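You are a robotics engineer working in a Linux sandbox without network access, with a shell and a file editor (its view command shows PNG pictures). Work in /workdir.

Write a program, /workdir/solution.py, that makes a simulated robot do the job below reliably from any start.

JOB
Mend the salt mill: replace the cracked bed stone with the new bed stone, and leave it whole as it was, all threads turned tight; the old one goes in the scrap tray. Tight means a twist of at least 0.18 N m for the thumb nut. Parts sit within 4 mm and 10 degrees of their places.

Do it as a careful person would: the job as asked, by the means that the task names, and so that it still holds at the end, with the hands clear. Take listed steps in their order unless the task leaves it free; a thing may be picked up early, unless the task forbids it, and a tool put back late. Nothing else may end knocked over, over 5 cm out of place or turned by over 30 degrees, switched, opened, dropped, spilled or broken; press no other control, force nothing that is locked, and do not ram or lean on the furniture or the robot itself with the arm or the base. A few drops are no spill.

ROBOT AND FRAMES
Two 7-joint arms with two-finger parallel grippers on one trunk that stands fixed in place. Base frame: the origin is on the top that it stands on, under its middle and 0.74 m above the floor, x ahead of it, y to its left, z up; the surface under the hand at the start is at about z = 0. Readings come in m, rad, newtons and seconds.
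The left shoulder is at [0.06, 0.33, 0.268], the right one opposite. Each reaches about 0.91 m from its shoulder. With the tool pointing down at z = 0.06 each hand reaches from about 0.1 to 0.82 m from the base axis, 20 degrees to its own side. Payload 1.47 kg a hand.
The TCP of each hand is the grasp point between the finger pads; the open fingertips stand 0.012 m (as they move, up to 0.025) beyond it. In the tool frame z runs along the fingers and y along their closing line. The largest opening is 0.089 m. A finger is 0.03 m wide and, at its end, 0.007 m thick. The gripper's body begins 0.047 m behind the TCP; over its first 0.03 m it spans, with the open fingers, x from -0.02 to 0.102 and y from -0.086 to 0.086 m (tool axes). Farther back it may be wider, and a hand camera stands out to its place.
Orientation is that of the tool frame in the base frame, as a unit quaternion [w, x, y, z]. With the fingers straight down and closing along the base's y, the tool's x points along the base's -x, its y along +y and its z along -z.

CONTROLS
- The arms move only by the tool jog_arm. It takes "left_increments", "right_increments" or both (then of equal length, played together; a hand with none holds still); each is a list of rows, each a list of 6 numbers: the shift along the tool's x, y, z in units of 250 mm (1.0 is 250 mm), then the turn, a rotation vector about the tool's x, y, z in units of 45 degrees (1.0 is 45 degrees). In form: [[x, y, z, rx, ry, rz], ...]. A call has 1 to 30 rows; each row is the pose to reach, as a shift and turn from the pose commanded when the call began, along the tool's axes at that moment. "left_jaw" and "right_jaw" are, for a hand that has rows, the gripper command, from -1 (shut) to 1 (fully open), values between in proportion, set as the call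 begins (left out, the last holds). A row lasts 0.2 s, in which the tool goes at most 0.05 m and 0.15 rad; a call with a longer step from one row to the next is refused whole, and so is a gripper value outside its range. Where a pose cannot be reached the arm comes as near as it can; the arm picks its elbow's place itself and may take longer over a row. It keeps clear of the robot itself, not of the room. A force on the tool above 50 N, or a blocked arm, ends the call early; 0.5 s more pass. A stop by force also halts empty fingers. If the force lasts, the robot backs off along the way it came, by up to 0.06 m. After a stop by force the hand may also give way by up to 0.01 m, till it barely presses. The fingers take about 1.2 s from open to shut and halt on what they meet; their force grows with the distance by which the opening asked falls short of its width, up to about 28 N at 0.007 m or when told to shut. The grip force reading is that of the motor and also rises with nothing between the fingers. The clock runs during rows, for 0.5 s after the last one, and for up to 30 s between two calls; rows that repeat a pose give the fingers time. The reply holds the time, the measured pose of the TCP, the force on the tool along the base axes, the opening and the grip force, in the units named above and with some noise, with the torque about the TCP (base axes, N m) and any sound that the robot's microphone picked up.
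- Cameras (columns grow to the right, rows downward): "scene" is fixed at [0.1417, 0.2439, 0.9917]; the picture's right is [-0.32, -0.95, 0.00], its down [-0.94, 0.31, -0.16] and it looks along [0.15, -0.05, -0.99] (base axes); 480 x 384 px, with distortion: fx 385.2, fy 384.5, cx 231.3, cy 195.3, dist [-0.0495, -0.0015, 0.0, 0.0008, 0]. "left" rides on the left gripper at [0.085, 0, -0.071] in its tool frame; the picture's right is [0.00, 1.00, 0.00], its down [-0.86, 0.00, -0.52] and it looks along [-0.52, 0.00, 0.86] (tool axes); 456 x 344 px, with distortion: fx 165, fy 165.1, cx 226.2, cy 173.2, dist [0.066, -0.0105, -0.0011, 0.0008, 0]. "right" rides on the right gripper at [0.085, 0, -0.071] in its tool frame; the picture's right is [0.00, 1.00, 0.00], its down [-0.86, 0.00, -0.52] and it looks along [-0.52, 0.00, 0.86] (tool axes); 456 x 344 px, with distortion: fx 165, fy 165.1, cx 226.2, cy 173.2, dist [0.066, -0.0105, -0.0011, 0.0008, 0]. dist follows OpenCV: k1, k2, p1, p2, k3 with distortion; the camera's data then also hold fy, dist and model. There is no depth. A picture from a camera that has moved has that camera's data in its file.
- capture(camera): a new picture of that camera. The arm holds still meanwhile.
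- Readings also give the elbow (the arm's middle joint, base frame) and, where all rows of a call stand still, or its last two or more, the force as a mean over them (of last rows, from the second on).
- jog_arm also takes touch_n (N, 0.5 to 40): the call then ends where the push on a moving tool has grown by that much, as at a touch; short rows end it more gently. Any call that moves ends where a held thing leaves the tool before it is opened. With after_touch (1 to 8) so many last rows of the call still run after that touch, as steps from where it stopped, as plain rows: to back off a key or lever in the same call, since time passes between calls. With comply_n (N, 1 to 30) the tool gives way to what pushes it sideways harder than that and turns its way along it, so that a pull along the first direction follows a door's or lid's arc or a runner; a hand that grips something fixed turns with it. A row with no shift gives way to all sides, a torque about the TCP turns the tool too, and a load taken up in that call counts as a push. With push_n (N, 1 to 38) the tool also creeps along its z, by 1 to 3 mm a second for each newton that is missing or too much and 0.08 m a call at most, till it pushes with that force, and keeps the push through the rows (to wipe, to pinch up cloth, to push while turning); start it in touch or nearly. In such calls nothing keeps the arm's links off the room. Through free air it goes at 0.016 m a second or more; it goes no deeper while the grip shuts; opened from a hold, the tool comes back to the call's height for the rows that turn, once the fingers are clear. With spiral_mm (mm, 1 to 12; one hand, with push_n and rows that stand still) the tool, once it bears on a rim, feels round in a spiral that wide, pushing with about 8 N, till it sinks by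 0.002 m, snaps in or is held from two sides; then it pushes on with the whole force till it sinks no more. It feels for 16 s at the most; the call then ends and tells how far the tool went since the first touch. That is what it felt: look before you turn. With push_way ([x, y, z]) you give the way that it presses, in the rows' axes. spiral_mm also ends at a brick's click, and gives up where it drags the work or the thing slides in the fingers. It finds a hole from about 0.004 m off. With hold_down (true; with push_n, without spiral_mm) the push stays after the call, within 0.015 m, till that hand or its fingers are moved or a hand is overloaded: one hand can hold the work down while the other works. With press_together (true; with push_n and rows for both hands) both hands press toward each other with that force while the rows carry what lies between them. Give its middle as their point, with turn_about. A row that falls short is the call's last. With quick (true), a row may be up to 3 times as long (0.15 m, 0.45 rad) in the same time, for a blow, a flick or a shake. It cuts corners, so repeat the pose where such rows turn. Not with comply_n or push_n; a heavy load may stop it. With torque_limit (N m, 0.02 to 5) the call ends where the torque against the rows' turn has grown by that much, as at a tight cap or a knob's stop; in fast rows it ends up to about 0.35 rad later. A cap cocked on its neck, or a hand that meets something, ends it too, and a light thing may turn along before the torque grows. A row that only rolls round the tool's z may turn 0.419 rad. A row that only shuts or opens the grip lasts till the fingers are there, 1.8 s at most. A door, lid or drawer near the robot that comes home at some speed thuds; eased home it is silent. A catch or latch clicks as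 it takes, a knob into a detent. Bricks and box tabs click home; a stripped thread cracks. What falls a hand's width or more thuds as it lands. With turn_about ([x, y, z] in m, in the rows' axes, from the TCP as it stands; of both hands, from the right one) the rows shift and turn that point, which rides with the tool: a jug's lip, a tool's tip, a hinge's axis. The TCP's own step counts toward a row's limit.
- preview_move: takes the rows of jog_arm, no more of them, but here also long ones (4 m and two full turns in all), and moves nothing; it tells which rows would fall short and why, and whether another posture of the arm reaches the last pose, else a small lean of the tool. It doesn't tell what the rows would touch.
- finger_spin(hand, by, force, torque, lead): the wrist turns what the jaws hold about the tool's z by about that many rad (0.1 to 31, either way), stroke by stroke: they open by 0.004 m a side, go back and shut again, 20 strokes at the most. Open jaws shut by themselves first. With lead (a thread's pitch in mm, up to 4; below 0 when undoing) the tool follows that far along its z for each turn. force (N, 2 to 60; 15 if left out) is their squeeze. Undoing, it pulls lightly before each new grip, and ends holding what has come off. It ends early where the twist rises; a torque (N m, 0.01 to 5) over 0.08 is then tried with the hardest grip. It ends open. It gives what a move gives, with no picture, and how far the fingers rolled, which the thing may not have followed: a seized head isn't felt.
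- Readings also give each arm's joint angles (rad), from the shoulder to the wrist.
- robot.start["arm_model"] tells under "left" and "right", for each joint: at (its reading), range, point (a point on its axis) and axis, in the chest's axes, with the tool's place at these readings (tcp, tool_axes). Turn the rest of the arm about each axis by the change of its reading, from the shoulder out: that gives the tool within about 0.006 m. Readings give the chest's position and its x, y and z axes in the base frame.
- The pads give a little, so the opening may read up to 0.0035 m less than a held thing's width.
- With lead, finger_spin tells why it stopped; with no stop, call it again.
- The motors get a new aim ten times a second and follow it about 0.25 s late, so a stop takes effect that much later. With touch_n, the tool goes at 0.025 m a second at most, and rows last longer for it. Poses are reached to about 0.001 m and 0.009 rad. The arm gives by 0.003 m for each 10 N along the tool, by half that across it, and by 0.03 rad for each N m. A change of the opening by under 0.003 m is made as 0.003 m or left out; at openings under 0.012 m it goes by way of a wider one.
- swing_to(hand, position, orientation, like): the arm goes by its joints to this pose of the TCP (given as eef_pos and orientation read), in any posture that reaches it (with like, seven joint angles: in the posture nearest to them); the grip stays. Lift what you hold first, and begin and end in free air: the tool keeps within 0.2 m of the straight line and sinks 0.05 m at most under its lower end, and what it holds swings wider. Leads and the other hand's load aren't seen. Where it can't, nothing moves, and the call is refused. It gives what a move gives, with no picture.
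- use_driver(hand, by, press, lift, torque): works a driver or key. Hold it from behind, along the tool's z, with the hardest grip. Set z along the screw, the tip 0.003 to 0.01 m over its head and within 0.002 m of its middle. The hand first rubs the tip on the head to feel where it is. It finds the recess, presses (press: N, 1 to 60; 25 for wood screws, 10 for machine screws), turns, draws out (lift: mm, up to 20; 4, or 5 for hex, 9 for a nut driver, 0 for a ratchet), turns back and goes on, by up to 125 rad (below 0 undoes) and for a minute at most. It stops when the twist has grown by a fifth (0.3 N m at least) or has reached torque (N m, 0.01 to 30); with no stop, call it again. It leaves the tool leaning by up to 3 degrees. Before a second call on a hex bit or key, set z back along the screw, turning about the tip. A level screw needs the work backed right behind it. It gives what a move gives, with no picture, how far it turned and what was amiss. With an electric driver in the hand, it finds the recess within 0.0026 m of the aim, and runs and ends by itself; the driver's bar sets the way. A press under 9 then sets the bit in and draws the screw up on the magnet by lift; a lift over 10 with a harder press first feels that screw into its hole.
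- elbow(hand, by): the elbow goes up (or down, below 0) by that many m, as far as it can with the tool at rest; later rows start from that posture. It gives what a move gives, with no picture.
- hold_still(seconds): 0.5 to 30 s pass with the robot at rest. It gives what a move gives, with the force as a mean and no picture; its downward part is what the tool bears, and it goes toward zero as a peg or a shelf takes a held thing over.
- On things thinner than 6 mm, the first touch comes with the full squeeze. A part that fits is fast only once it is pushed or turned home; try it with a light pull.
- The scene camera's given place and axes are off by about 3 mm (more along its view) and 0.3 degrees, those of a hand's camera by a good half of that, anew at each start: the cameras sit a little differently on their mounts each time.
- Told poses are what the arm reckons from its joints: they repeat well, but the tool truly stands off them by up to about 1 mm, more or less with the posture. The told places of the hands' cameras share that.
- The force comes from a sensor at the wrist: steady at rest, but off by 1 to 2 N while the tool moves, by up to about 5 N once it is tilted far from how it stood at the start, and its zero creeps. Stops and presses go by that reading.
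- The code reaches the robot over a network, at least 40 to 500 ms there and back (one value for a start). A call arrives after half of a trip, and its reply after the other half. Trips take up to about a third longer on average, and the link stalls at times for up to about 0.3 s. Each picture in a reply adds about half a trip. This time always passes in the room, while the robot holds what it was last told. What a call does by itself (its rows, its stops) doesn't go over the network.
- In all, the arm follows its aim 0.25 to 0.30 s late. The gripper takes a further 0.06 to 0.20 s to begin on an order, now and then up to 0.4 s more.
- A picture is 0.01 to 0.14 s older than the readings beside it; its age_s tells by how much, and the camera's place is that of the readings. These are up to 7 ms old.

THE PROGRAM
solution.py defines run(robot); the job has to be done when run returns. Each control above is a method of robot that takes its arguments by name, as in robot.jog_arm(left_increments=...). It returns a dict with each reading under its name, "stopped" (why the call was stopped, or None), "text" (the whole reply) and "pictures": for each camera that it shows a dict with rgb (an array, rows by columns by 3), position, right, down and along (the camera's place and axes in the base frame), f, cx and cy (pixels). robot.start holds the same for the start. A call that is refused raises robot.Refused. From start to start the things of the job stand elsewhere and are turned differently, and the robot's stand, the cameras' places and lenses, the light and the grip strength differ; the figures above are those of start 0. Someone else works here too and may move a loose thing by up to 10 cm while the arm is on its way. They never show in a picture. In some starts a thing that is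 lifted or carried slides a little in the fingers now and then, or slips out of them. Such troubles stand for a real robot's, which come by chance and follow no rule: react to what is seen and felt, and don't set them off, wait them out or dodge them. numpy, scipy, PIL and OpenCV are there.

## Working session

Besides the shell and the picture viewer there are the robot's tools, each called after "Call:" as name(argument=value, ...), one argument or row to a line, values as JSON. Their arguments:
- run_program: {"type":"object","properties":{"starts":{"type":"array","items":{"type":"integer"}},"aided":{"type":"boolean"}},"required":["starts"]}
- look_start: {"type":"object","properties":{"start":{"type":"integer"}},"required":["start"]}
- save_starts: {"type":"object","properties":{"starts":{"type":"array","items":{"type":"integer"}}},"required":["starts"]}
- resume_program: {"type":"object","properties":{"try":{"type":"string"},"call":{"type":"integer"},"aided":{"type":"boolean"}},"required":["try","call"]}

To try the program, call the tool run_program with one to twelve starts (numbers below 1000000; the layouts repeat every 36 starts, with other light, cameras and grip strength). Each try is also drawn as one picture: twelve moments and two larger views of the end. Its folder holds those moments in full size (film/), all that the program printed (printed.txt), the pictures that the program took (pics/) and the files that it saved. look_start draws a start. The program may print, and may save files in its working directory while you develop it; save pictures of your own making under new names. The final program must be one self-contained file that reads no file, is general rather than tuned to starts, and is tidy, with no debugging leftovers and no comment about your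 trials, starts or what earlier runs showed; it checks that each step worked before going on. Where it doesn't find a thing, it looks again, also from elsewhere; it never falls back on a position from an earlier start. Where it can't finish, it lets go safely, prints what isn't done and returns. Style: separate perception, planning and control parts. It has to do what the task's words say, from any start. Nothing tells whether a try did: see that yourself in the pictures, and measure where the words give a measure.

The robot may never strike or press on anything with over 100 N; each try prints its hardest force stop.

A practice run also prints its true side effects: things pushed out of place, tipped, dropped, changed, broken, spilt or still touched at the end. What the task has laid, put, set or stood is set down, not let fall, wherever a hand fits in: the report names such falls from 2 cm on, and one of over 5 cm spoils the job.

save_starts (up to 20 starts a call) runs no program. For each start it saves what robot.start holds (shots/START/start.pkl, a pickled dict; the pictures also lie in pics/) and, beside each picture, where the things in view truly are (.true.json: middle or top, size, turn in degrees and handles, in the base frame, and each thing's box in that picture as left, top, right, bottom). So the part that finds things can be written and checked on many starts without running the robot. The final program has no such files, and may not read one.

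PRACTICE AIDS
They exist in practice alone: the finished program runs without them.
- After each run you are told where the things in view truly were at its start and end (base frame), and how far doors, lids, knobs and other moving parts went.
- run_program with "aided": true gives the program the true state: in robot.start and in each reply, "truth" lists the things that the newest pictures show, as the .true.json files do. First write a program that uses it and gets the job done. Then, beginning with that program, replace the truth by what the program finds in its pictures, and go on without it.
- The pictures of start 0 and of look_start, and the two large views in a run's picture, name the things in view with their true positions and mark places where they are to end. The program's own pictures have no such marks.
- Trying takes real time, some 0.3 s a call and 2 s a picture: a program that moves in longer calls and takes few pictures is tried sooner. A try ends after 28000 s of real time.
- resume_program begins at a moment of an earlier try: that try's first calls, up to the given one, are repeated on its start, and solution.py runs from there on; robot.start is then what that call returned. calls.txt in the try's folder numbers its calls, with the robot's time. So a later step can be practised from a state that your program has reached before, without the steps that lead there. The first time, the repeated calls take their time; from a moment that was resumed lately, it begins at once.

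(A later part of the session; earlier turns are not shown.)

View /workdir/dev/m0.png

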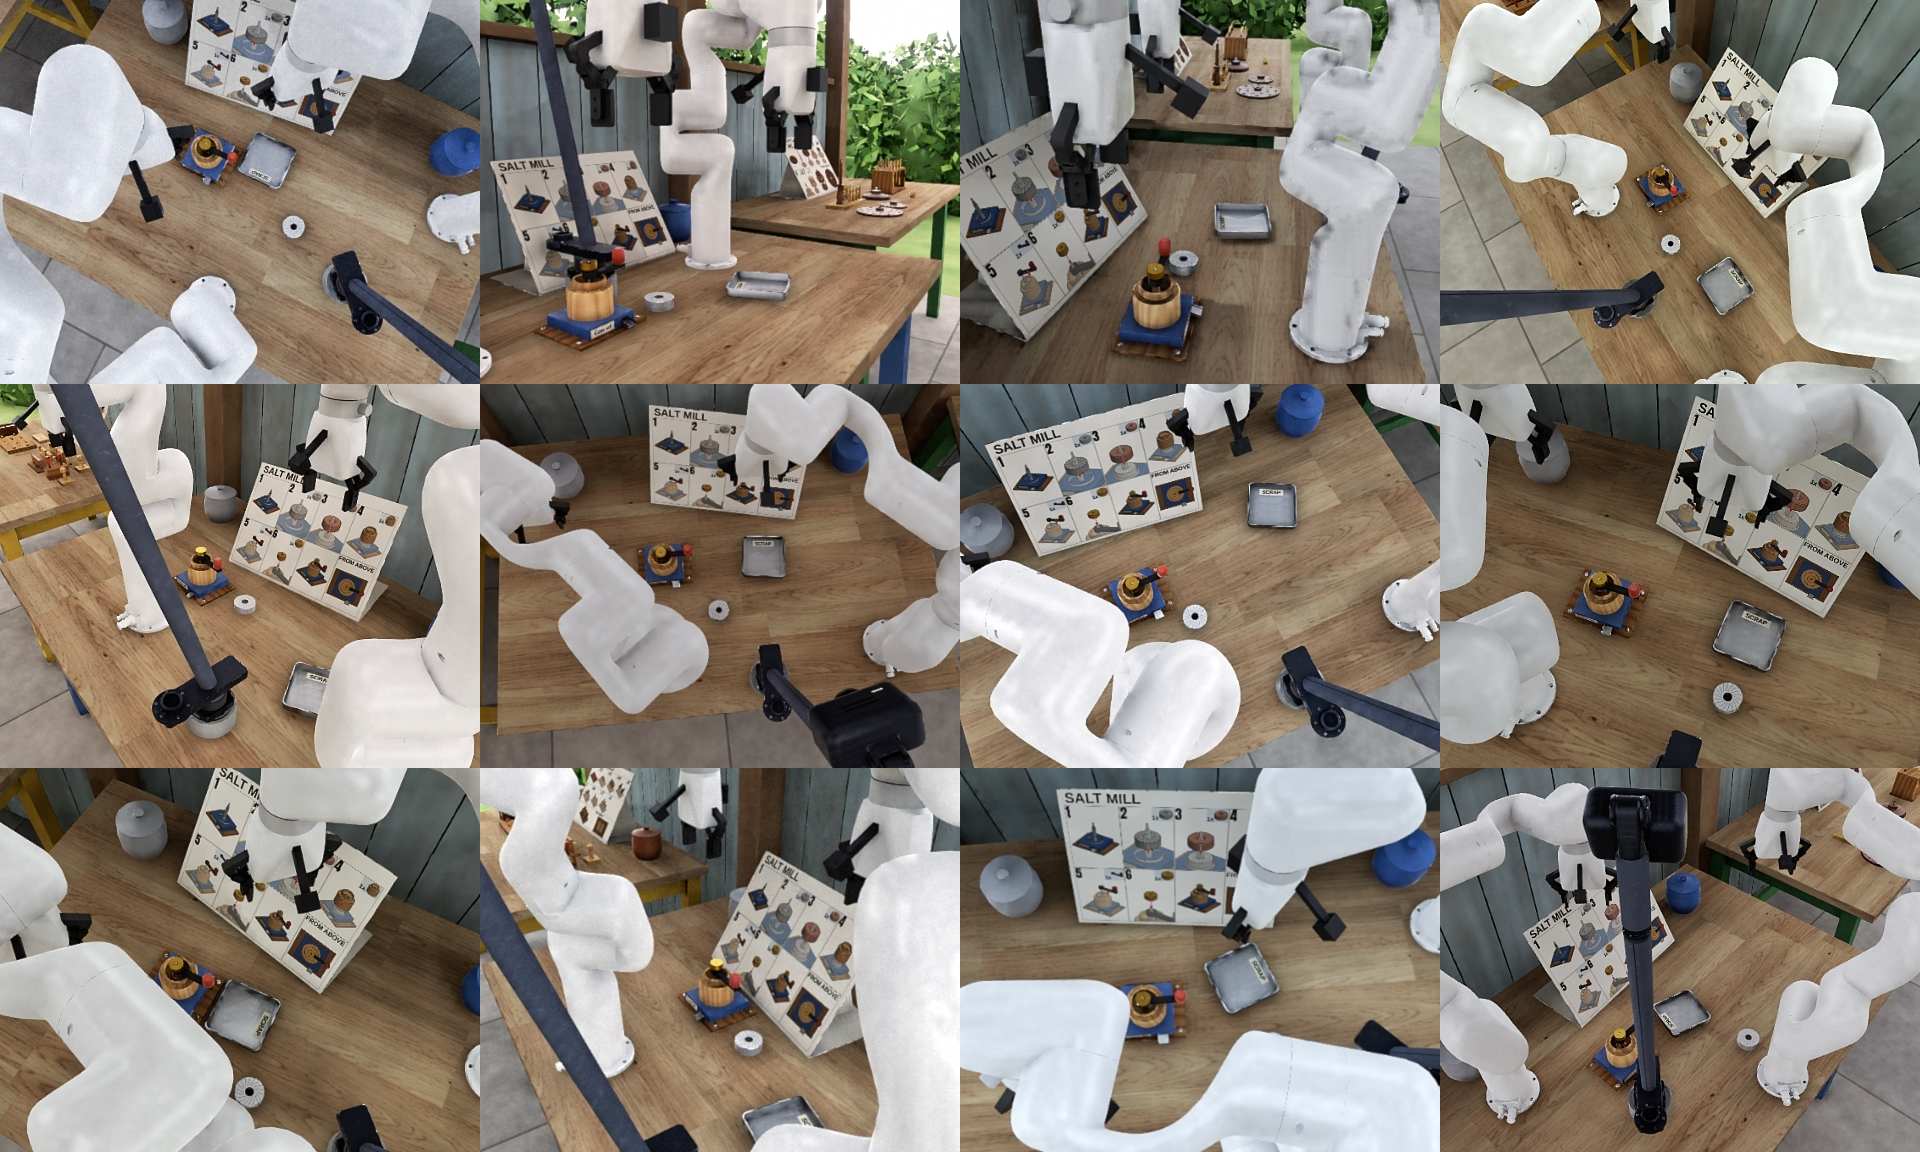

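View /workdir/dev/m1.png

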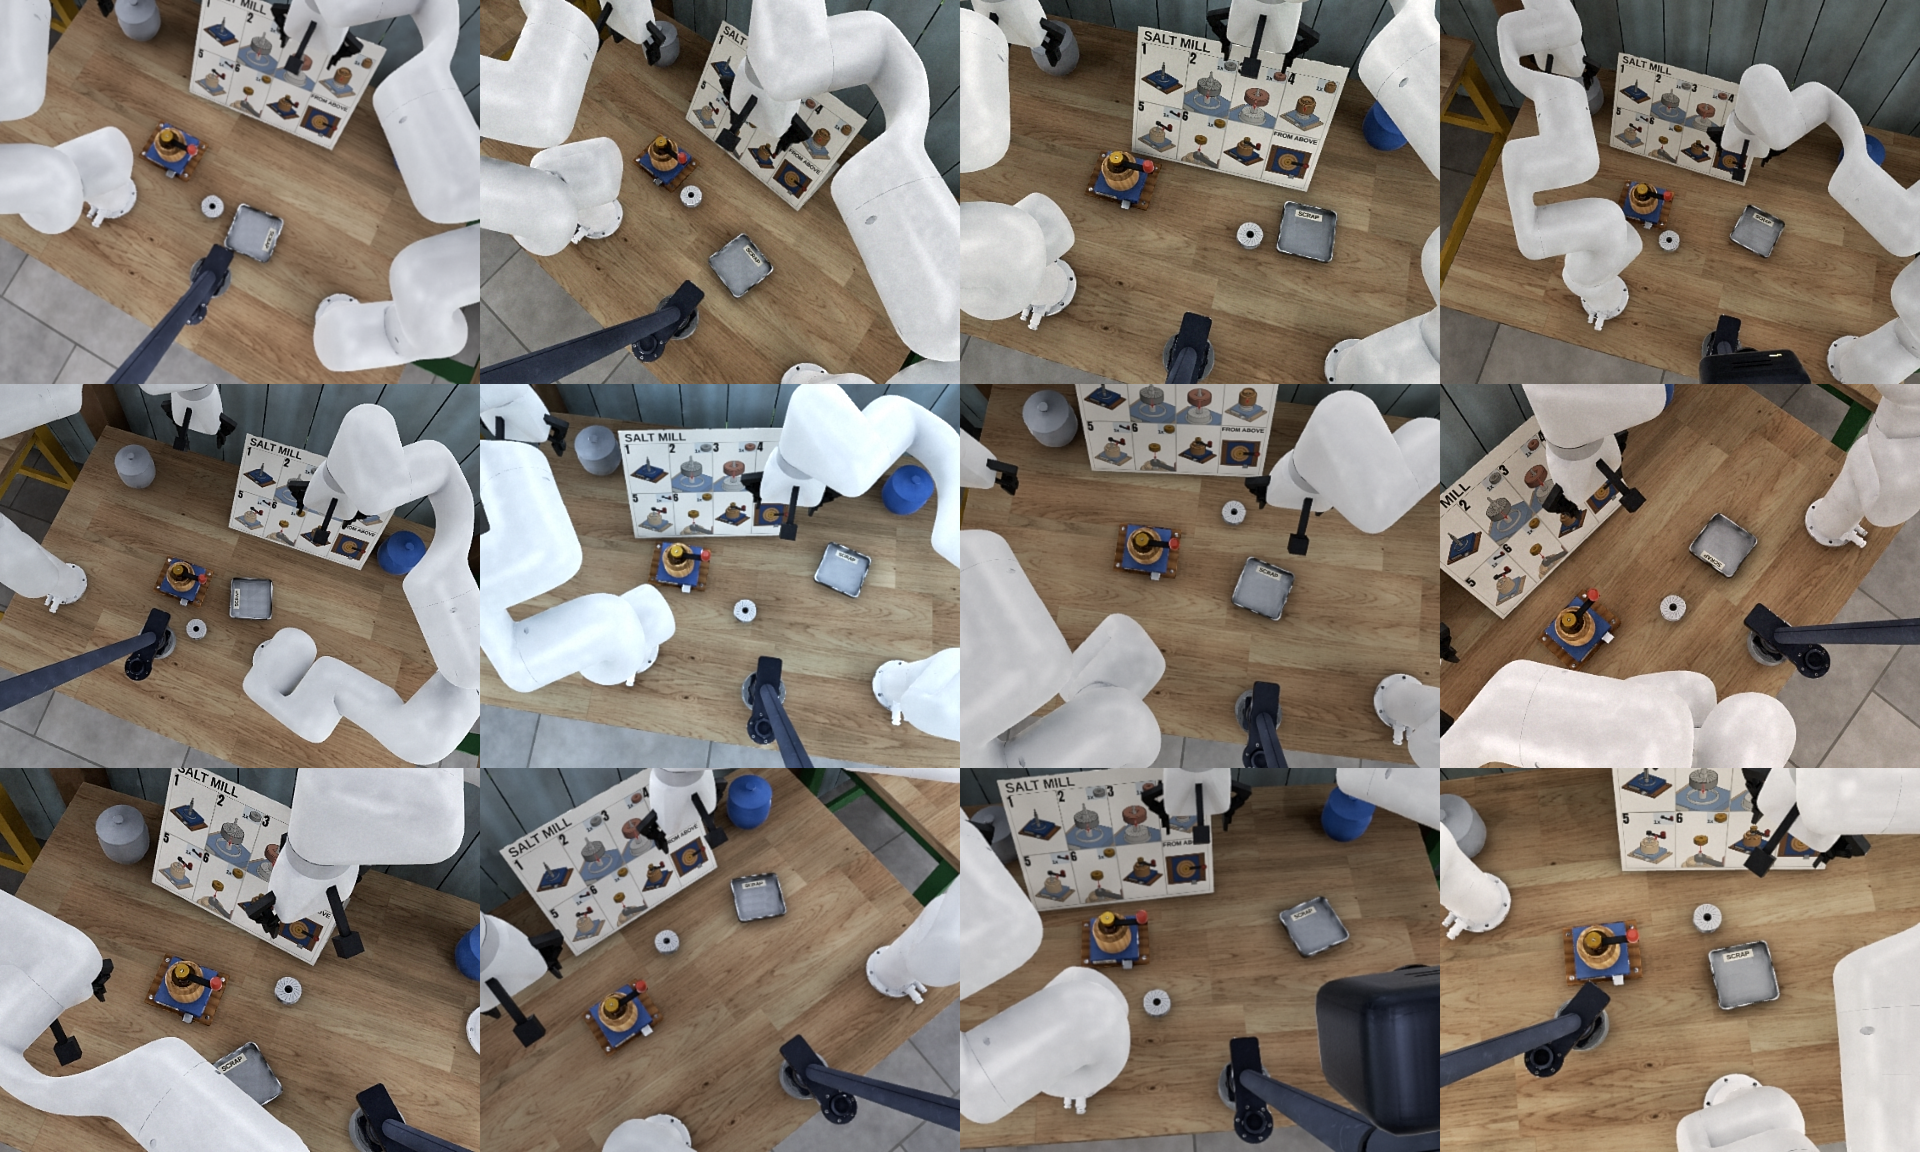

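View /workdir/dev/m2.png

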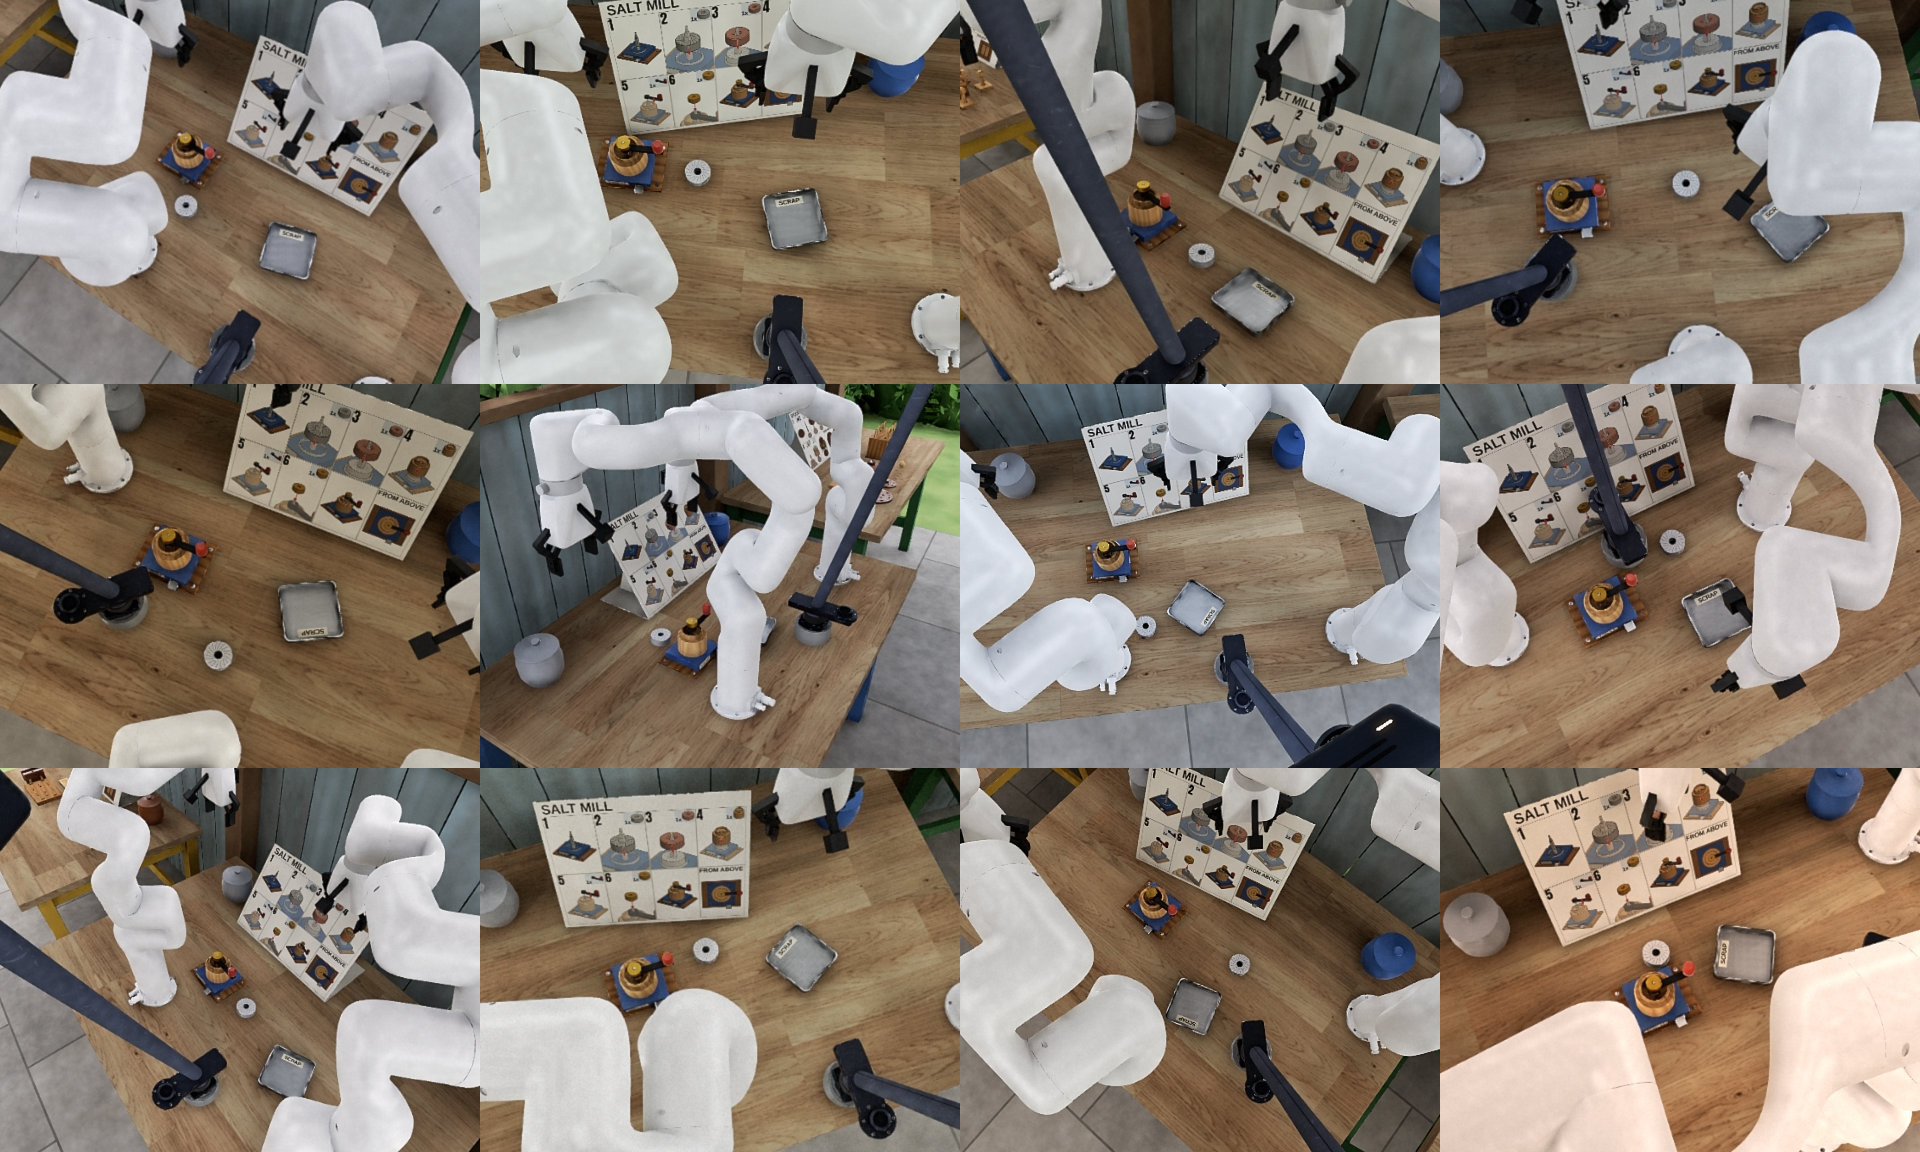

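```bash
cd /workdir && cat > dev/lib0.py <<'E'
import numpy as np, cv2, os, sys, pickle, json, time
from scipy.spatial.transform import Rotation as Rot, Slerp

def quat_R(q): return Rot.from_quat([q[1],q[2],q[3],q[0]]).as_matrix()
def R_quat(R):
    x,y,z,w=Rot.from_matrix(R).as_quat(); return [float(w),float(x),float(y),float(z)]
def down(yaw,pitch=0.0):
    """tool down; yaw=0: camera at -x side of the TCP, looking toward +x"""
    R0=np.array([[-1,0,0],[0,1,0],[0,0,-1.]])
    return Rot.from_euler('z',yaw).as_matrix()@Rot.from_euler('y',-pitch).as_matrix()@R0
class Arm:
    def __init__(s,robot,hand):
        s.r=robot; s.h=hand; s.last=robot.start
    @property
    def p(s): return np.array(s.last[s.h+'_eef_pos'])
    @property
    def R(s): return quat_R(s.last[s.h+'_orientation'])
    def rows(s,p,R,step=0.04,astep=0.13,nmin=1):
        R0=s.R; d=R0.T@(np.array(p)-s.p); rv=Rot.from_matrix(R0.T@R).as_rotvec()
        n=max(nmin,int(np.ceil(np.linalg.norm(d)/step)),int(np.ceil(np.linalg.norm(rv)/astep)))
        return [list(map(float,np.r_[d*k/n/0.25,rv*k/n/(np.pi/4)])) for k in range(1,n+1)]
    def jog(s,rows,jaw=None,**kw):
        a={s.h+'_increments':rows}
        if jaw is not None: a[s.h+'_jaw']=float(jaw)
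        s.last=s.r.jog_arm(**a,**kw); return s.last
    def move(s,p,R=None,jaw=None,step=0.04,astep=0.13,hold=0,**kw):
        if R is None: R=s.R
        while True:
            rows=s.rows(p,R,step,astep)
            done=len(rows)+hold<=30
            r=s.jog((rows+[rows[-1]]*hold) if done else rows[:25],jaw,**kw)
            if done or r['stopped']: return r
    def show(s,tag=''):
        l=s.last;h=s.h
        print(tag,'t',l['time'],'p',l[h+'_eef_pos'],'q',l[h+'_orientation'],'F',l[h+'_force'],'T',l[h+'_wrist_torque'],'gap',l[h+'_finger_gap'],l[h+'_grip_force'],'j',l[h+'_joint angles'],'stop',l['stopped'])
    def grip(s,w,n=1):
        return s.jog([[0]*6]*n,jaw=np.clip(2*w/0.0888-1,-1,1))
    def cap(s,cam=None):
        r=s.r.capture(camera=cam or s.h); return r['pictures'][cam or s.h]
def truth(r,name):
    for t in r['truth']:
        if t['name']==name: return t
E
cat > dev/e1.py <<'E'
def run(robot):
    print(os.getcwd(), os.listdir('.'), os.path.exists('/workdir/dev'), sys.version)
    print(robot.start['truth'])
    print([m for m in dir(robot) if not m.startswith('_')])
    L=Arm(robot,'left')
    m=np.array([0.34,0.35,0])
    r=L.move([0.36,0.35,0.30],down(0)); print(r['text']); print(r.keys(), r['pictures'].keys())
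    L.cap()
    # leaflet
    yaw=np.radians(-14)
    c=np.array([0.565,0.251,0.133]); n=np.array([np.cos(yaw),np.sin(yaw),0]); t=np.array([-n[1],n[0],0])
    for k,h in [(0.12,0.30),(0.0,0.30),(-0.12,0.30),(-0.12,0.22),(0.0,0.22),(0.12,0.22)]:
        p=c-n*(0.07 if h>0.25 else 0.125)+t*k; p[2]=h
        L.move(p,down(yaw,0.3)); L.show(); L.cap()
    L.move([0.34,0.35,0.25],down(0))
    for y in [0,45,90,135,0,-45,-90]:
        y=np.radians(y)
        L.move([0.34,0.35,0.15],down(y)); L.show(); L.cap()
    L.move([0.34,0.35,0.25],down(0))
E
cat dev/lib0.py dev/e1.py > solution.py
```

```text
(no output)
```

Call:
run_program(
  starts=[33],
  aided=true,
)

```text
start 33: the program ran to its end; ended at 35 s after 30 calls; force stops 0; side effects: none; picture: runs/003_start33/film.png
truly, at the start (base frame, m): new bed stone middle [0.368, 0.191, 0.01], turned 87.0 degrees; runner stone middle [0.34, 0.35, 0.056], turned -90.0 degrees; wooden hopper middle [0.34, 0.35, 0.057], turned -90.0 degrees; mill crank middle [0.34, 0.315, 0.106], turned -90.0 degrees; thumb nut middle [0.34, 0.35, 0.108], turned -90.0 degrees; scrap top [0.287, -0.007, 0.004], turned -60.0 degrees; scrap tray middle [0.287, -0.007, 0.01], turned -60.0 degrees; leaflet middle [0.565, 0.251, 0.133], turned -104.0 degrees
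truly, at the end (base frame, m): new bed stone middle [0.368, 0.191, 0.01], turned 87.0 degrees; runner stone middle [0.34, 0.35, 0.056], turned -90.0 degrees; wooden hopper middle [0.34, 0.35, 0.057], turned -90.0 degrees; mill crank middle [0.34, 0.315, 0.106], turned -90.0 degrees; thumb nut middle [0.34, 0.35, 0.108], turned -90.0 degrees; scrap top [0.287, -0.007, 0.004], turned -60.0 degrees; leaflet middle [0.565, 0.251, 0.133], turned -104.0 degrees; scrap tray middle [0.287, -0.007, 0.01], turned -60.0 degrees; salt crock middle [0.62, 0.62, 0.059], turned -90.0 degrees
n about the tool's z of", 'chest position', 'chest axes', 'truth', 'pictures']) dict_keys([])
 t 4.9 p [0.5263, 0.3851, 0.301] q [0.146, 0.119, 0.982, -0.018] F [-0.6, -0.3, -0.1] T [0.05, -0.09, 0.0] gap 0.0888 0.0 j [-1.382, -0.511, 1.014, 2.128, 0.674, 1.127, 2.276] stop None
 t 6.7 p [0.4964, 0.268, 0.2992] q [0.148, 0.121, 0.981, -0.017] F [-0.3, 0.0, 0.0] T [0.02, -0.03, 0.0] gap 0.0888 0.0 j [-1.14, -0.756, 0.969, 2.227, 0.803, 1.201, 2.426] stop None
 t 8.4 p [0.4677, 0.1516, 0.3] q [0.152, 0.121, 0.981, -0.02] F [-0.2, -0.2, 0.3] T [0.05, -0.01, -0.01] gap 0.0888 0.0 j [-0.977, -0.908, 1.023, 2.206, 0.883, 1.264, 2.653] stop None
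 t 10.0 p [0.4149, 0.1653, 0.2199] q [0.149, 0.122, 0.981, -0.016] F [-0.6, -0.4, 0.2] T [0.07, -0.06, 0.01] gap 0.0888 0.1 j [-0.796, -1.045, 1.042, 2.517, 1.011, 1.155, 2.592] stop None
 t 12.4 p [0.4433, 0.2801, 0.2198] q [0.147, 0.12, 0.982, -0.019] F [-0.6, 0.0, 0.3] T [0.01, -0.07, -0.02] gap 0.0888 0.0 j [-0.995, -0.874, 0.949, 2.543, 0.937, 1.077, 2.313] stop None
 t 14.2 p [0.4728, 0.3981, 0.2202] q [0.148, 0.12, 0.981, -0.02] F [-0.4, -0.3, 0.5] T [0.06, -0.02, 0.01] gap 0.0888 0.1 j [-1.272, -0.6, 0.942, 2.442, 0.815, 0.974, 2.094] stop None
 t 18.2 p [0.3395, 0.3504, 0.1492] q [0.0, 0.0, 1.0, -0.001] F [-0.3, -0.2, 0.1] T [0.03, -0.05, 0.01] gap 0.0888 0.0 j [-1.091, -0.974, 0.96, 2.735, 0.803, 1.237, 2.4] stop None
 t 20.8 p [0.3411, 0.3498, 0.1499] q [0.001, -0.383, 0.924, 0.002] F [0.3, -0.5, -0.1] T [0.08, 0.05, 0.0] gap 0.0888 0.0 j [-1.244, -1.175, 1.051, 2.705, 0.942, 1.41, 3.063] stop None
 t 22.7 p [0.3397, 0.3509, 0.1511] q [-0.001, -0.54, 0.841, 0.0] F [-0.1, -0.4, 0.1] T [0.06, -0.03, 0.0] gap 0.0888 0.1 j [-1.766, -2.023, 0.981, 2.632, 1.281, 2.248, 3.063] stop None
 t 23.9 p [0.3398, 0.3513, 0.151] q [-0.001, -0.539, 0.842, -0.002] F [-0.3, -0.2, 0.1] T [0.03, -0.06, -0.01] gap 0.0888 0.0 j [-1.77, -2.018, 0.983, 2.63, 1.281, 2.246, 3.06] stop None
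 t 26.7 p [0.3399, 0.3499, 0.1503] q [-0.003, -0.001, 1.0, -0.003] F [0.0, -0.5, -0.1] T [0.06, -0.02, 0.01] gap 0.0888 0.1 j [-1.52, -1.632, 1.082, 2.66, 1.155, 1.852, 2.063] stop None
 t 29.1 p [0.3394, 0.3505, 0.1501] q [-0.001, 0.382, 0.924, 0.002] F [-0.4, 0.4, 0.0] T [-0.03, -0.05, -0.02] gap 0.0888 0.0 j [-1.442, -1.51, 1.091, 2.676, 1.107, 1.721, 1.332] stop None
 t 31.4 p [0.3403, 0.35, 0.1499] q [0.001, 0.706, 0.708, 0.001] F [-0.1, 0.1, 0.5] T [-0.01, -0.03, -0.02] gap 0.0888 0.1 j [-1.372, -1.382, 1.084, 2.688, 1.056, 1.604, 0.6] stop None
```

```bash
cd /workdir && ls runs/003_start33 runs/003_start33/pics && head -c 4000 runs/003_start33/printed.txt; cat runs/003_start33/calls.txt | head -20
```

```text
runs/003_start33:
calls.txt
film
film.png
pics
printed.txt
solution.py

runs/003_start33/pics:
000_left.json
000_left.png
000_right.json
000_right.png
000_scene.json
000_scene.png
002_left.json
002_left.png
004_left.json
004_left.png
007_left.json
007_left.png
009_left.json
009_left.png
011_left.json
011_left.png
014_left.json
014_left.png
016_left.json
016_left.png
020_left.json
020_left.png
022_left.json
022_left.png
025_left.json
025_left.png
027_left.json
027_left.png
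029_left.json
029_left.png
032_left.json
032_left.png
034_left.json
034_left.png
/workdir/runs/003_start33 ['.link', 'solution.py', 'printed.txt', 'pics'] True 3.13.15 (main, Aug  5 2026, 12:25:43) [GCC 15.3.0]
[{'name': 'new bed stone', 'centre': [0.368, 0.191, 0.01], 'size': [0.056, 0.056, 0.02], 'yaw': 87.0, 'tilt': 0, 'foot_top_z': [0.0, 0.02]}, {'name': 'runner stone', 'centre': [0.34, 0.35, 0.056], 'size': [0.055, 0.055, 0.02], 'yaw': -90.0, 'tilt': 0, 'foot_top_z': [0.046, 0.066]}, {'name': 'wooden hopper', 'centre': [0.34, 0.35, 0.057], 'size': [0.077, 0.077, 0.061], 'yaw': -90.0, 'tilt': 0, 'foot_top_z': [0.026, 0.087]}, {'name': 'mill crank', 'centre': [0.34, 0.315, 0.106], 'size': [0.093, 0.024, 0.036], 'yaw': -90.0, 'tilt': 0, 'foot_top_z': [0.088, 0.124]}, {'name': 'thumb nut', 'centre': [0.34, 0.35, 0.108], 'size': [0.028, 0.028, 0.016], 'yaw': -90.0, 'tilt': 0, 'foot_top_z': [0.1, 0.116]}, {'name': 'scrap', 'top': [0.287, -0.007, 0.004], 'size': [0.114, 0.114], 'yaw': -60.0}, {'name': 'scrap tray', 'centre': [0.287, -0.007, 0.01], 'size': [0.12, 0.12, 0.02], 'yaw': -60.0, 'tilt': 0, 'foot_top_z': [0.0, 0.02]}, {'name': 'leaflet', 'centre': [0.565, 0.251, 0.133], 'size': [0.42, 0.193, 0.265], 'yaw': -104.0, 'tilt': 0, 'foot_top_z': [0.0, 0.265]}]
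['Refused', 'start']
time: 3.0
left_eef_pos: [0.3595, 0.349, 0.2991]
left_orientation: [0.0, 0.0, 1.0, 0.0]
left_force: [-0.3, 0.2, 0.2]
left_wrist_torque: [-0.03, -0.04, -0.01]
left_finger_gap: 0.0888
left_grip_force: 0.0
left_joint angles: [-1.164, -0.935, 0.719, 2.344, 0.559, 1.59, 2.47]
left_elbow: [0.0077, 0.1211, 0.474]
right_eef_pos: [0.3909, 0.0255, 0.3977]
right_orientation: [0.0, 0.0, 1.0, 0.001]
right_force: [-0.2, -0.2, 0.1]
right_wrist_torque: [0.03, -0.02, 0.0]
right_finger_gap: 0.0888
right_grip_force: 0.1
right_joint angles: [0.719, 0.058, 0.106, 1.485, -0.005, 1.597, -2.316]
right_elbow: [0.108, -0.2801, 0.558]
left joints allow a turn about the tool's z of: [6.283, -1.396]
chest position: [-0.0002, -0.0, 0.268]
chest axes: [[1.0, -0.0001, 0.0], [0.0001, 1.0, 0.0], [0.0, 0.0, 1.0]]
dict_keys(['stopped', 'text', 'time', 'left_eef_pos', 'left_orientation', 'left_force', 'left_wrist_torque', 'left_finger_gap', 'left_grip_force', 'left_joint angles', 'left_elbow', 'right_eef_pos', 'right_orientation', 'right_force', 'right_wrist_torque', 'right_finger_gap', 'right_grip_force', 'right_joint angles', 'right_elbow', "left joints allow a turn about the tool's z of", 'chest position', 'chest axes', 'truth', 'pictures']) dict_keys([])
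 t 4.9 p [0.5263, 0.3851, 0.301] q [0.146, 0.119, 0.982, -0.018] F [-0.6, -0.3, -0.1] T [0.05, -0.09, 0.0] gap 0.0888 0.0 j [-1.382, -0.511, 1.014, 2.128, 0.674, 1.127, 2.276] stop None
 t 6.7 p [0.4964, 0.268, 0.2992] q [0.148, 0.121, 0.981, -0.017] F [-0.3, 0.0, 0.0] T [0.02, -0.03, 0.0] gap 0.0888 0.0 j [-1.14, -0.756, 0.969, 2.227, 0.803, 1.201, 2.426] stop None
 t 8.4 p [0.4677, 0.1516, 0.3] q [0.152, 0.121, 0.981, -0.02] F [-0.2, -0.2, 0.3] T [0.05, -0.01, -0.01] gap 0.0888 0.0 j [-0.977, -0.908, 1.023, 2.206, 0.883, 1.264, 2.653] stop None
 t 10.0 p [0.4149, 0.1653, 0.2199] q [0.149, 0.122, 0.981, -0.016] F [-0.6, -0.4, 0.2] T [0.07, -0.06, 0.01] gap 0.0888 0.1 j [-0.796, -1.045, 1.042, 2.517, 1.011, 1.155, 2.592] stop None
 t 12.4 p [0.4433, 0.2801, 0.2198] q [0.147, 0.12, 0.982, -0.019] F [-0.6, 0.0, 0.3] T [0.01, -0.07, -0.02] gap 0.0888 0.0 j [-0.995, -0.874, 0.949, 2.543, 0.937, 1.077, 2.313] stop None
 t 14.2 p [0.4728, 0.3981, 0.2202] q [0.148, 0.12, 0.981, -0.02] F [-0.4, -0.3, 0.5] T [0.06, -0.02, 0.01] gap 0.0888 0.1 j [-1.272, -0.6, 0.942, 2.442, 0.815, 0.974, 2.094] stop None
 t 18.2 p [0.3395, 0.3504, 0.1492] q [0.0, 0.0, 1.0, -0.001] F [-0.3, -0.2, 0.1] T [0.03, -0.05, 0.01] gap 0.0888 0.0 j [-1.091, -0.974, 0.96, 2.735, 0.803, 1.237, 2.4] stop None
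 t 20.8 p [0.3411, 0.3498, 0.1499] q [0.001, -0.383, 0.924, 0.002] F [0.3, -0.5, -0.1] T [0.08, 0.05, 0.0] gap 0.0888 0.0 j [-1.244, -1.175, 1.051, 2.705, 0.942, 1.41, 3.063] stop None
 t 22.7 p [0.3397, 0.3509, 0.1511] q [-0.001, -0.54, 0.841, 0.1 3.0 s jog_arm
2 3.2 s capture
3 4.9 s jog_arm
4 5.1 s capture
5 6.7 s jog_arm
6 6.9 s capture
7 8.4 s jog_arm
8 8.6 s capture
9 10.0 s jog_arm
10 10.2 s capture
11 12.4 s jog_arm
12 12.6 s capture
13 14.2 s jog_arm
14 14.4 s capture
15 16.8 s jog_arm
16 18.2 s jog_arm
17 18.6 s capture
18 20.8 s jog_arm
19 21.1 s capture
20 22.7 s jog_arm
```

```bash
cd /workdir && cat > dev/mont.py <<'E'
import sys,glob
from PIL import Image, ImageDraw
def mont(files,out,cols=3,scale=1.0,crop=None):
    ims=[Image.open(f).convert('RGB') for f in files]
    if crop: ims=[i.crop(crop) for i in ims]
    ims=[i.resize((int(i.width*scale),int(i.height*scale)),Image.LANCZOS) for i in ims]
    w=max(i.width for i in ims);h=max(i.height for i in ims)
    M=Image.new('RGB',(w*cols,h*((len(ims)+cols-1)//cols)))
    for k,i in enumerate(ims):
        ImageDraw.Draw(i).text((3,3),'/'.join(files[k].split('/')[-3:]).replace('pics/',''),fill=(255,255,0))
        M.paste(i,((k%cols)*w,(k//cols)*h))
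    M.save(out)
if __name__=='__main__':
    out,cols,scale,crop=sys.argv[1],int(sys.argv[2]),float(sys.argv[3]),sys.argv[4]
    mont(sys.argv[5:],out,cols,scale,None if crop=='-' else tuple(map(int,crop.split(','))))
E
python3 - <<'E'
from PIL import Image
import glob
fs=sorted(glob.glob('runs/003_start33/pics/*_left.png'))
M=Image.new('RGB',(1824,1376))
for k,f in enumerate([fs[2],fs[3],fs[4],fs[6]]):
    M.paste(Image.open(f).rotate(180).resize((912,688),Image.LANCZOS),((k%2)*912,(k//2)*688))
M.save('dev/v.png')
E
```

```text
(no output)
```

View /workdir/dev/v.png

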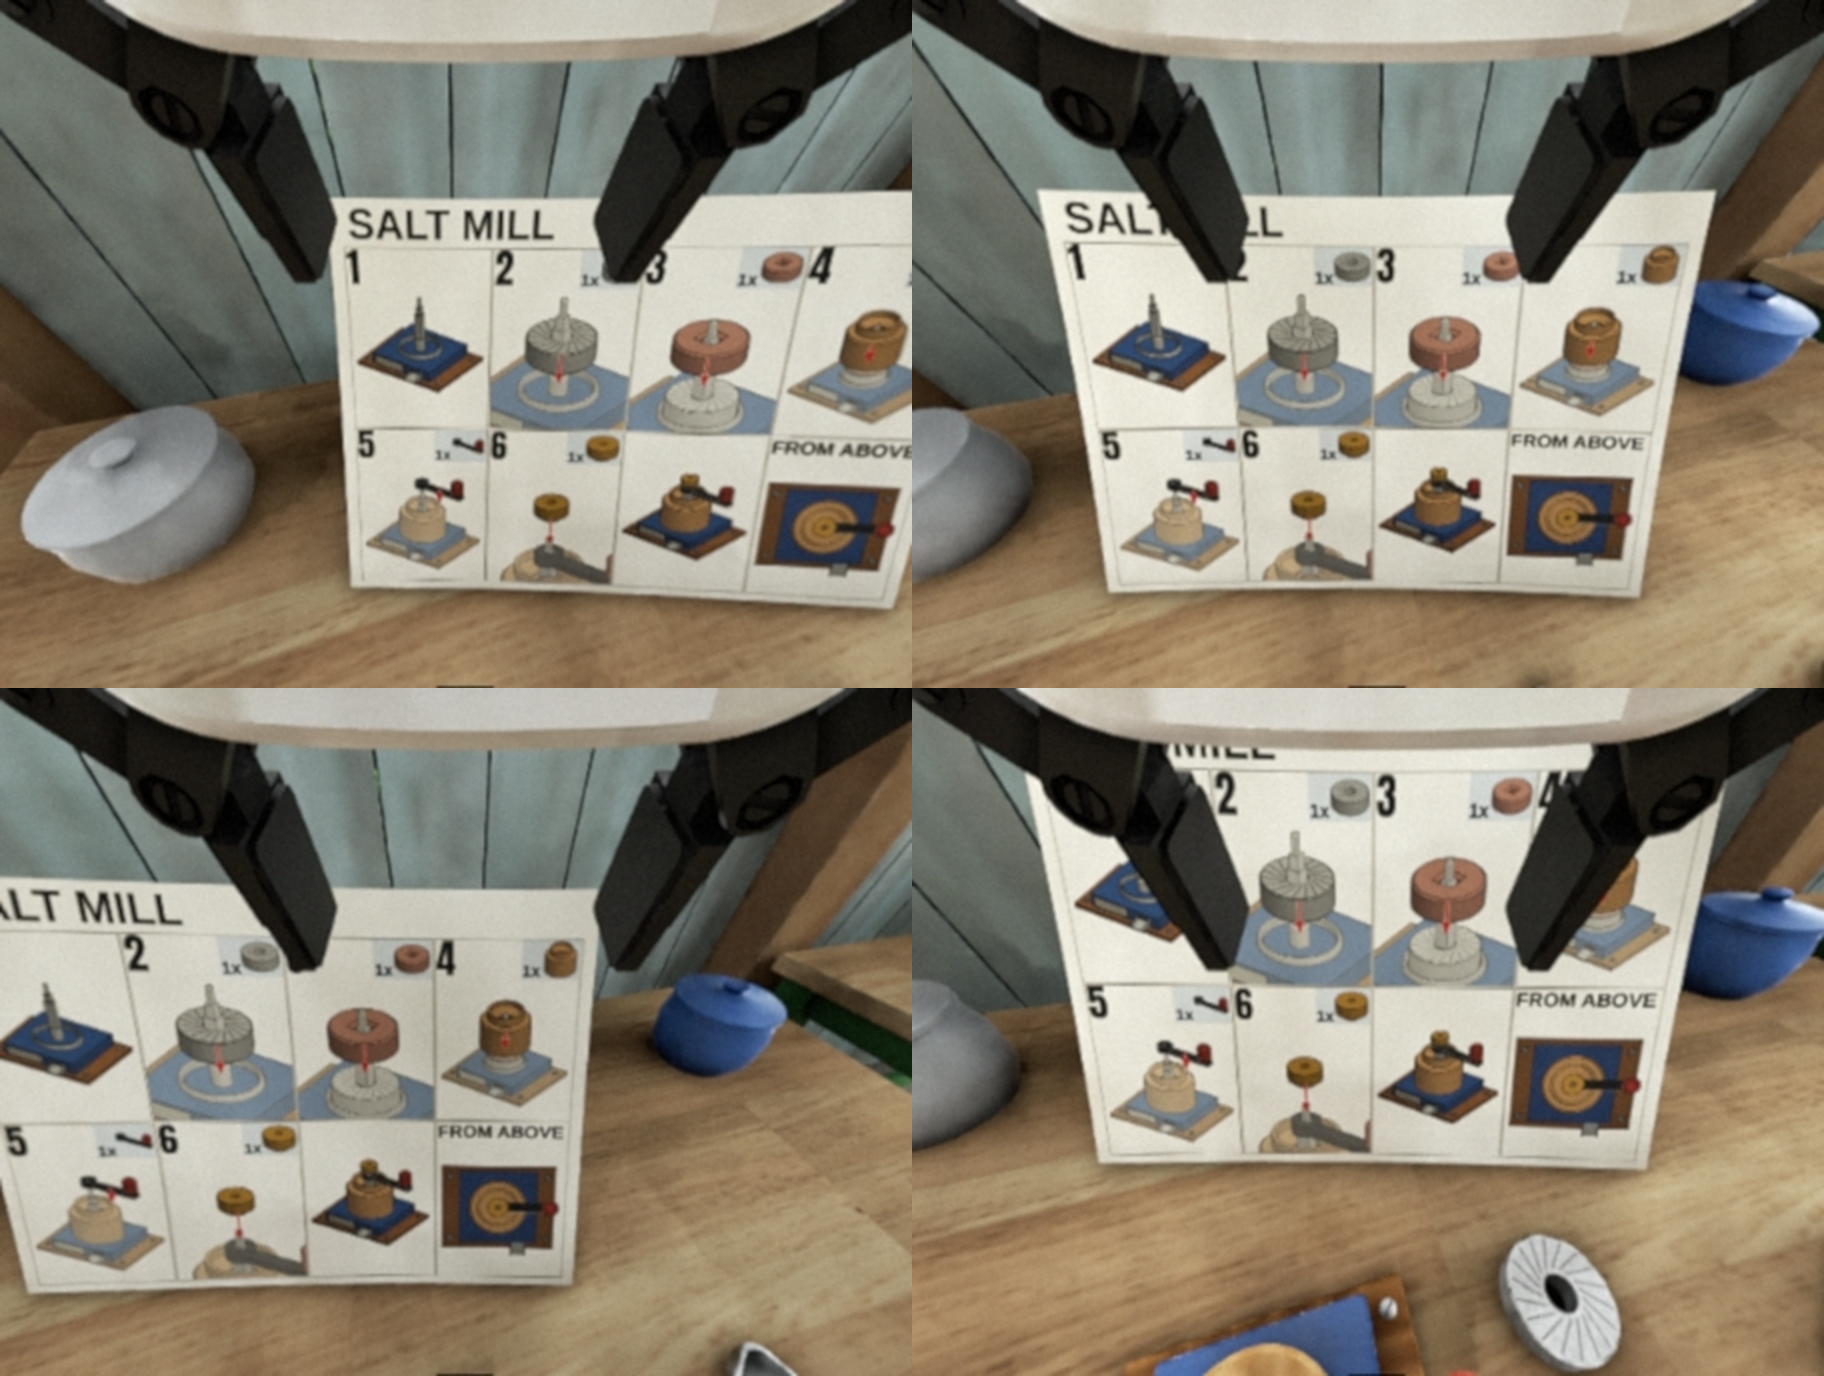

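```bash
cd /workdir && python3 dev/mont.py dev/v.png 3 2.6 110,20,350,260 runs/003_start33/pics/0{20,22,25,29,32,34}_left.png
```

```text
(no output)
```

View /workdir/dev/v.png

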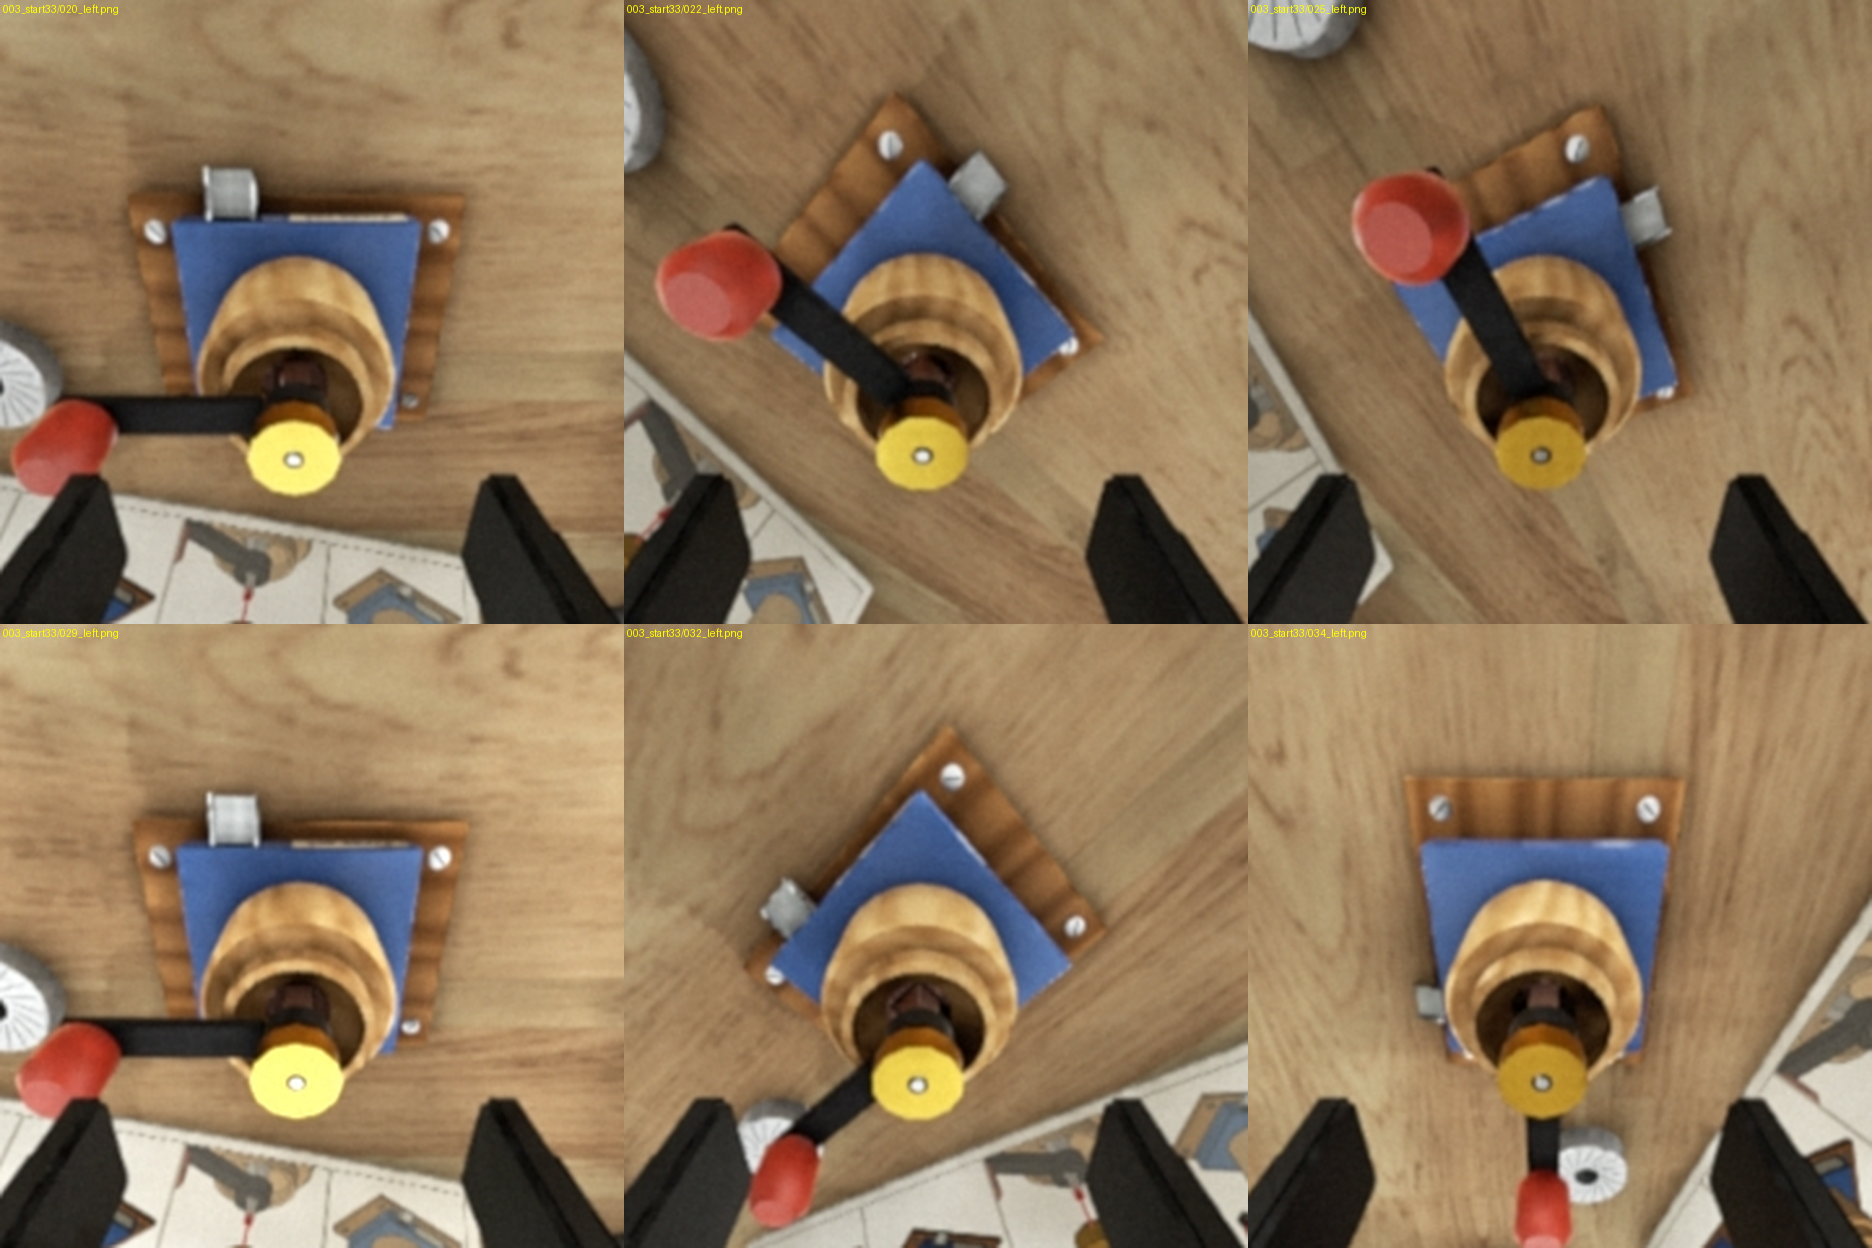

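```bash
cd /workdir && cat >> dev/lib0.py <<'E'
def tip(g):
    y=0.035465-(0.0888-g)/2
    return 0.012+np.sqrt(0.055**2-y*y)-0.042039
def brief(r):
    print('   |',' / '.join(l for l in r['text'].split('\n') if not l.startswith(('right_','chest','left_elbow'))))
def tr(r):
    for t in r['truth']:
        if t['name'] not in('leaflet','scrap','salt crock','herb crock','scrap tray'): print('      ',t)
E
cat > dev/e2.py <<'E'
def run(robot):
    L=Arm(robot,'left')
    m=np.array([0.34,0.35,0])
    L.move([0.34,0.35,0.25],down(-np.pi/4))
    L.move([0.34,0.35,0.16],down(-np.pi/4),jaw=0.0); L.move([0.34,0.35,0.16],down(-np.pi/4),hold=2)
    L.cap()
    L.move([0.34,0.35,0.102+tip(0.028)],down(-np.pi/4),step=0.01,hold=2); L.show(); L.cap()
    for i in range(4):
        r=robot.finger_spin(hand='left',by=-6.28,lead=-1.5); L.last=r; brief(r)
        rr=robot.capture(camera='left'); tr(rr)
        if r['left_finger_gap']<0.03: break
E
cat dev/lib0.py dev/e2.py > solution.py
```

```text
(no output)
```

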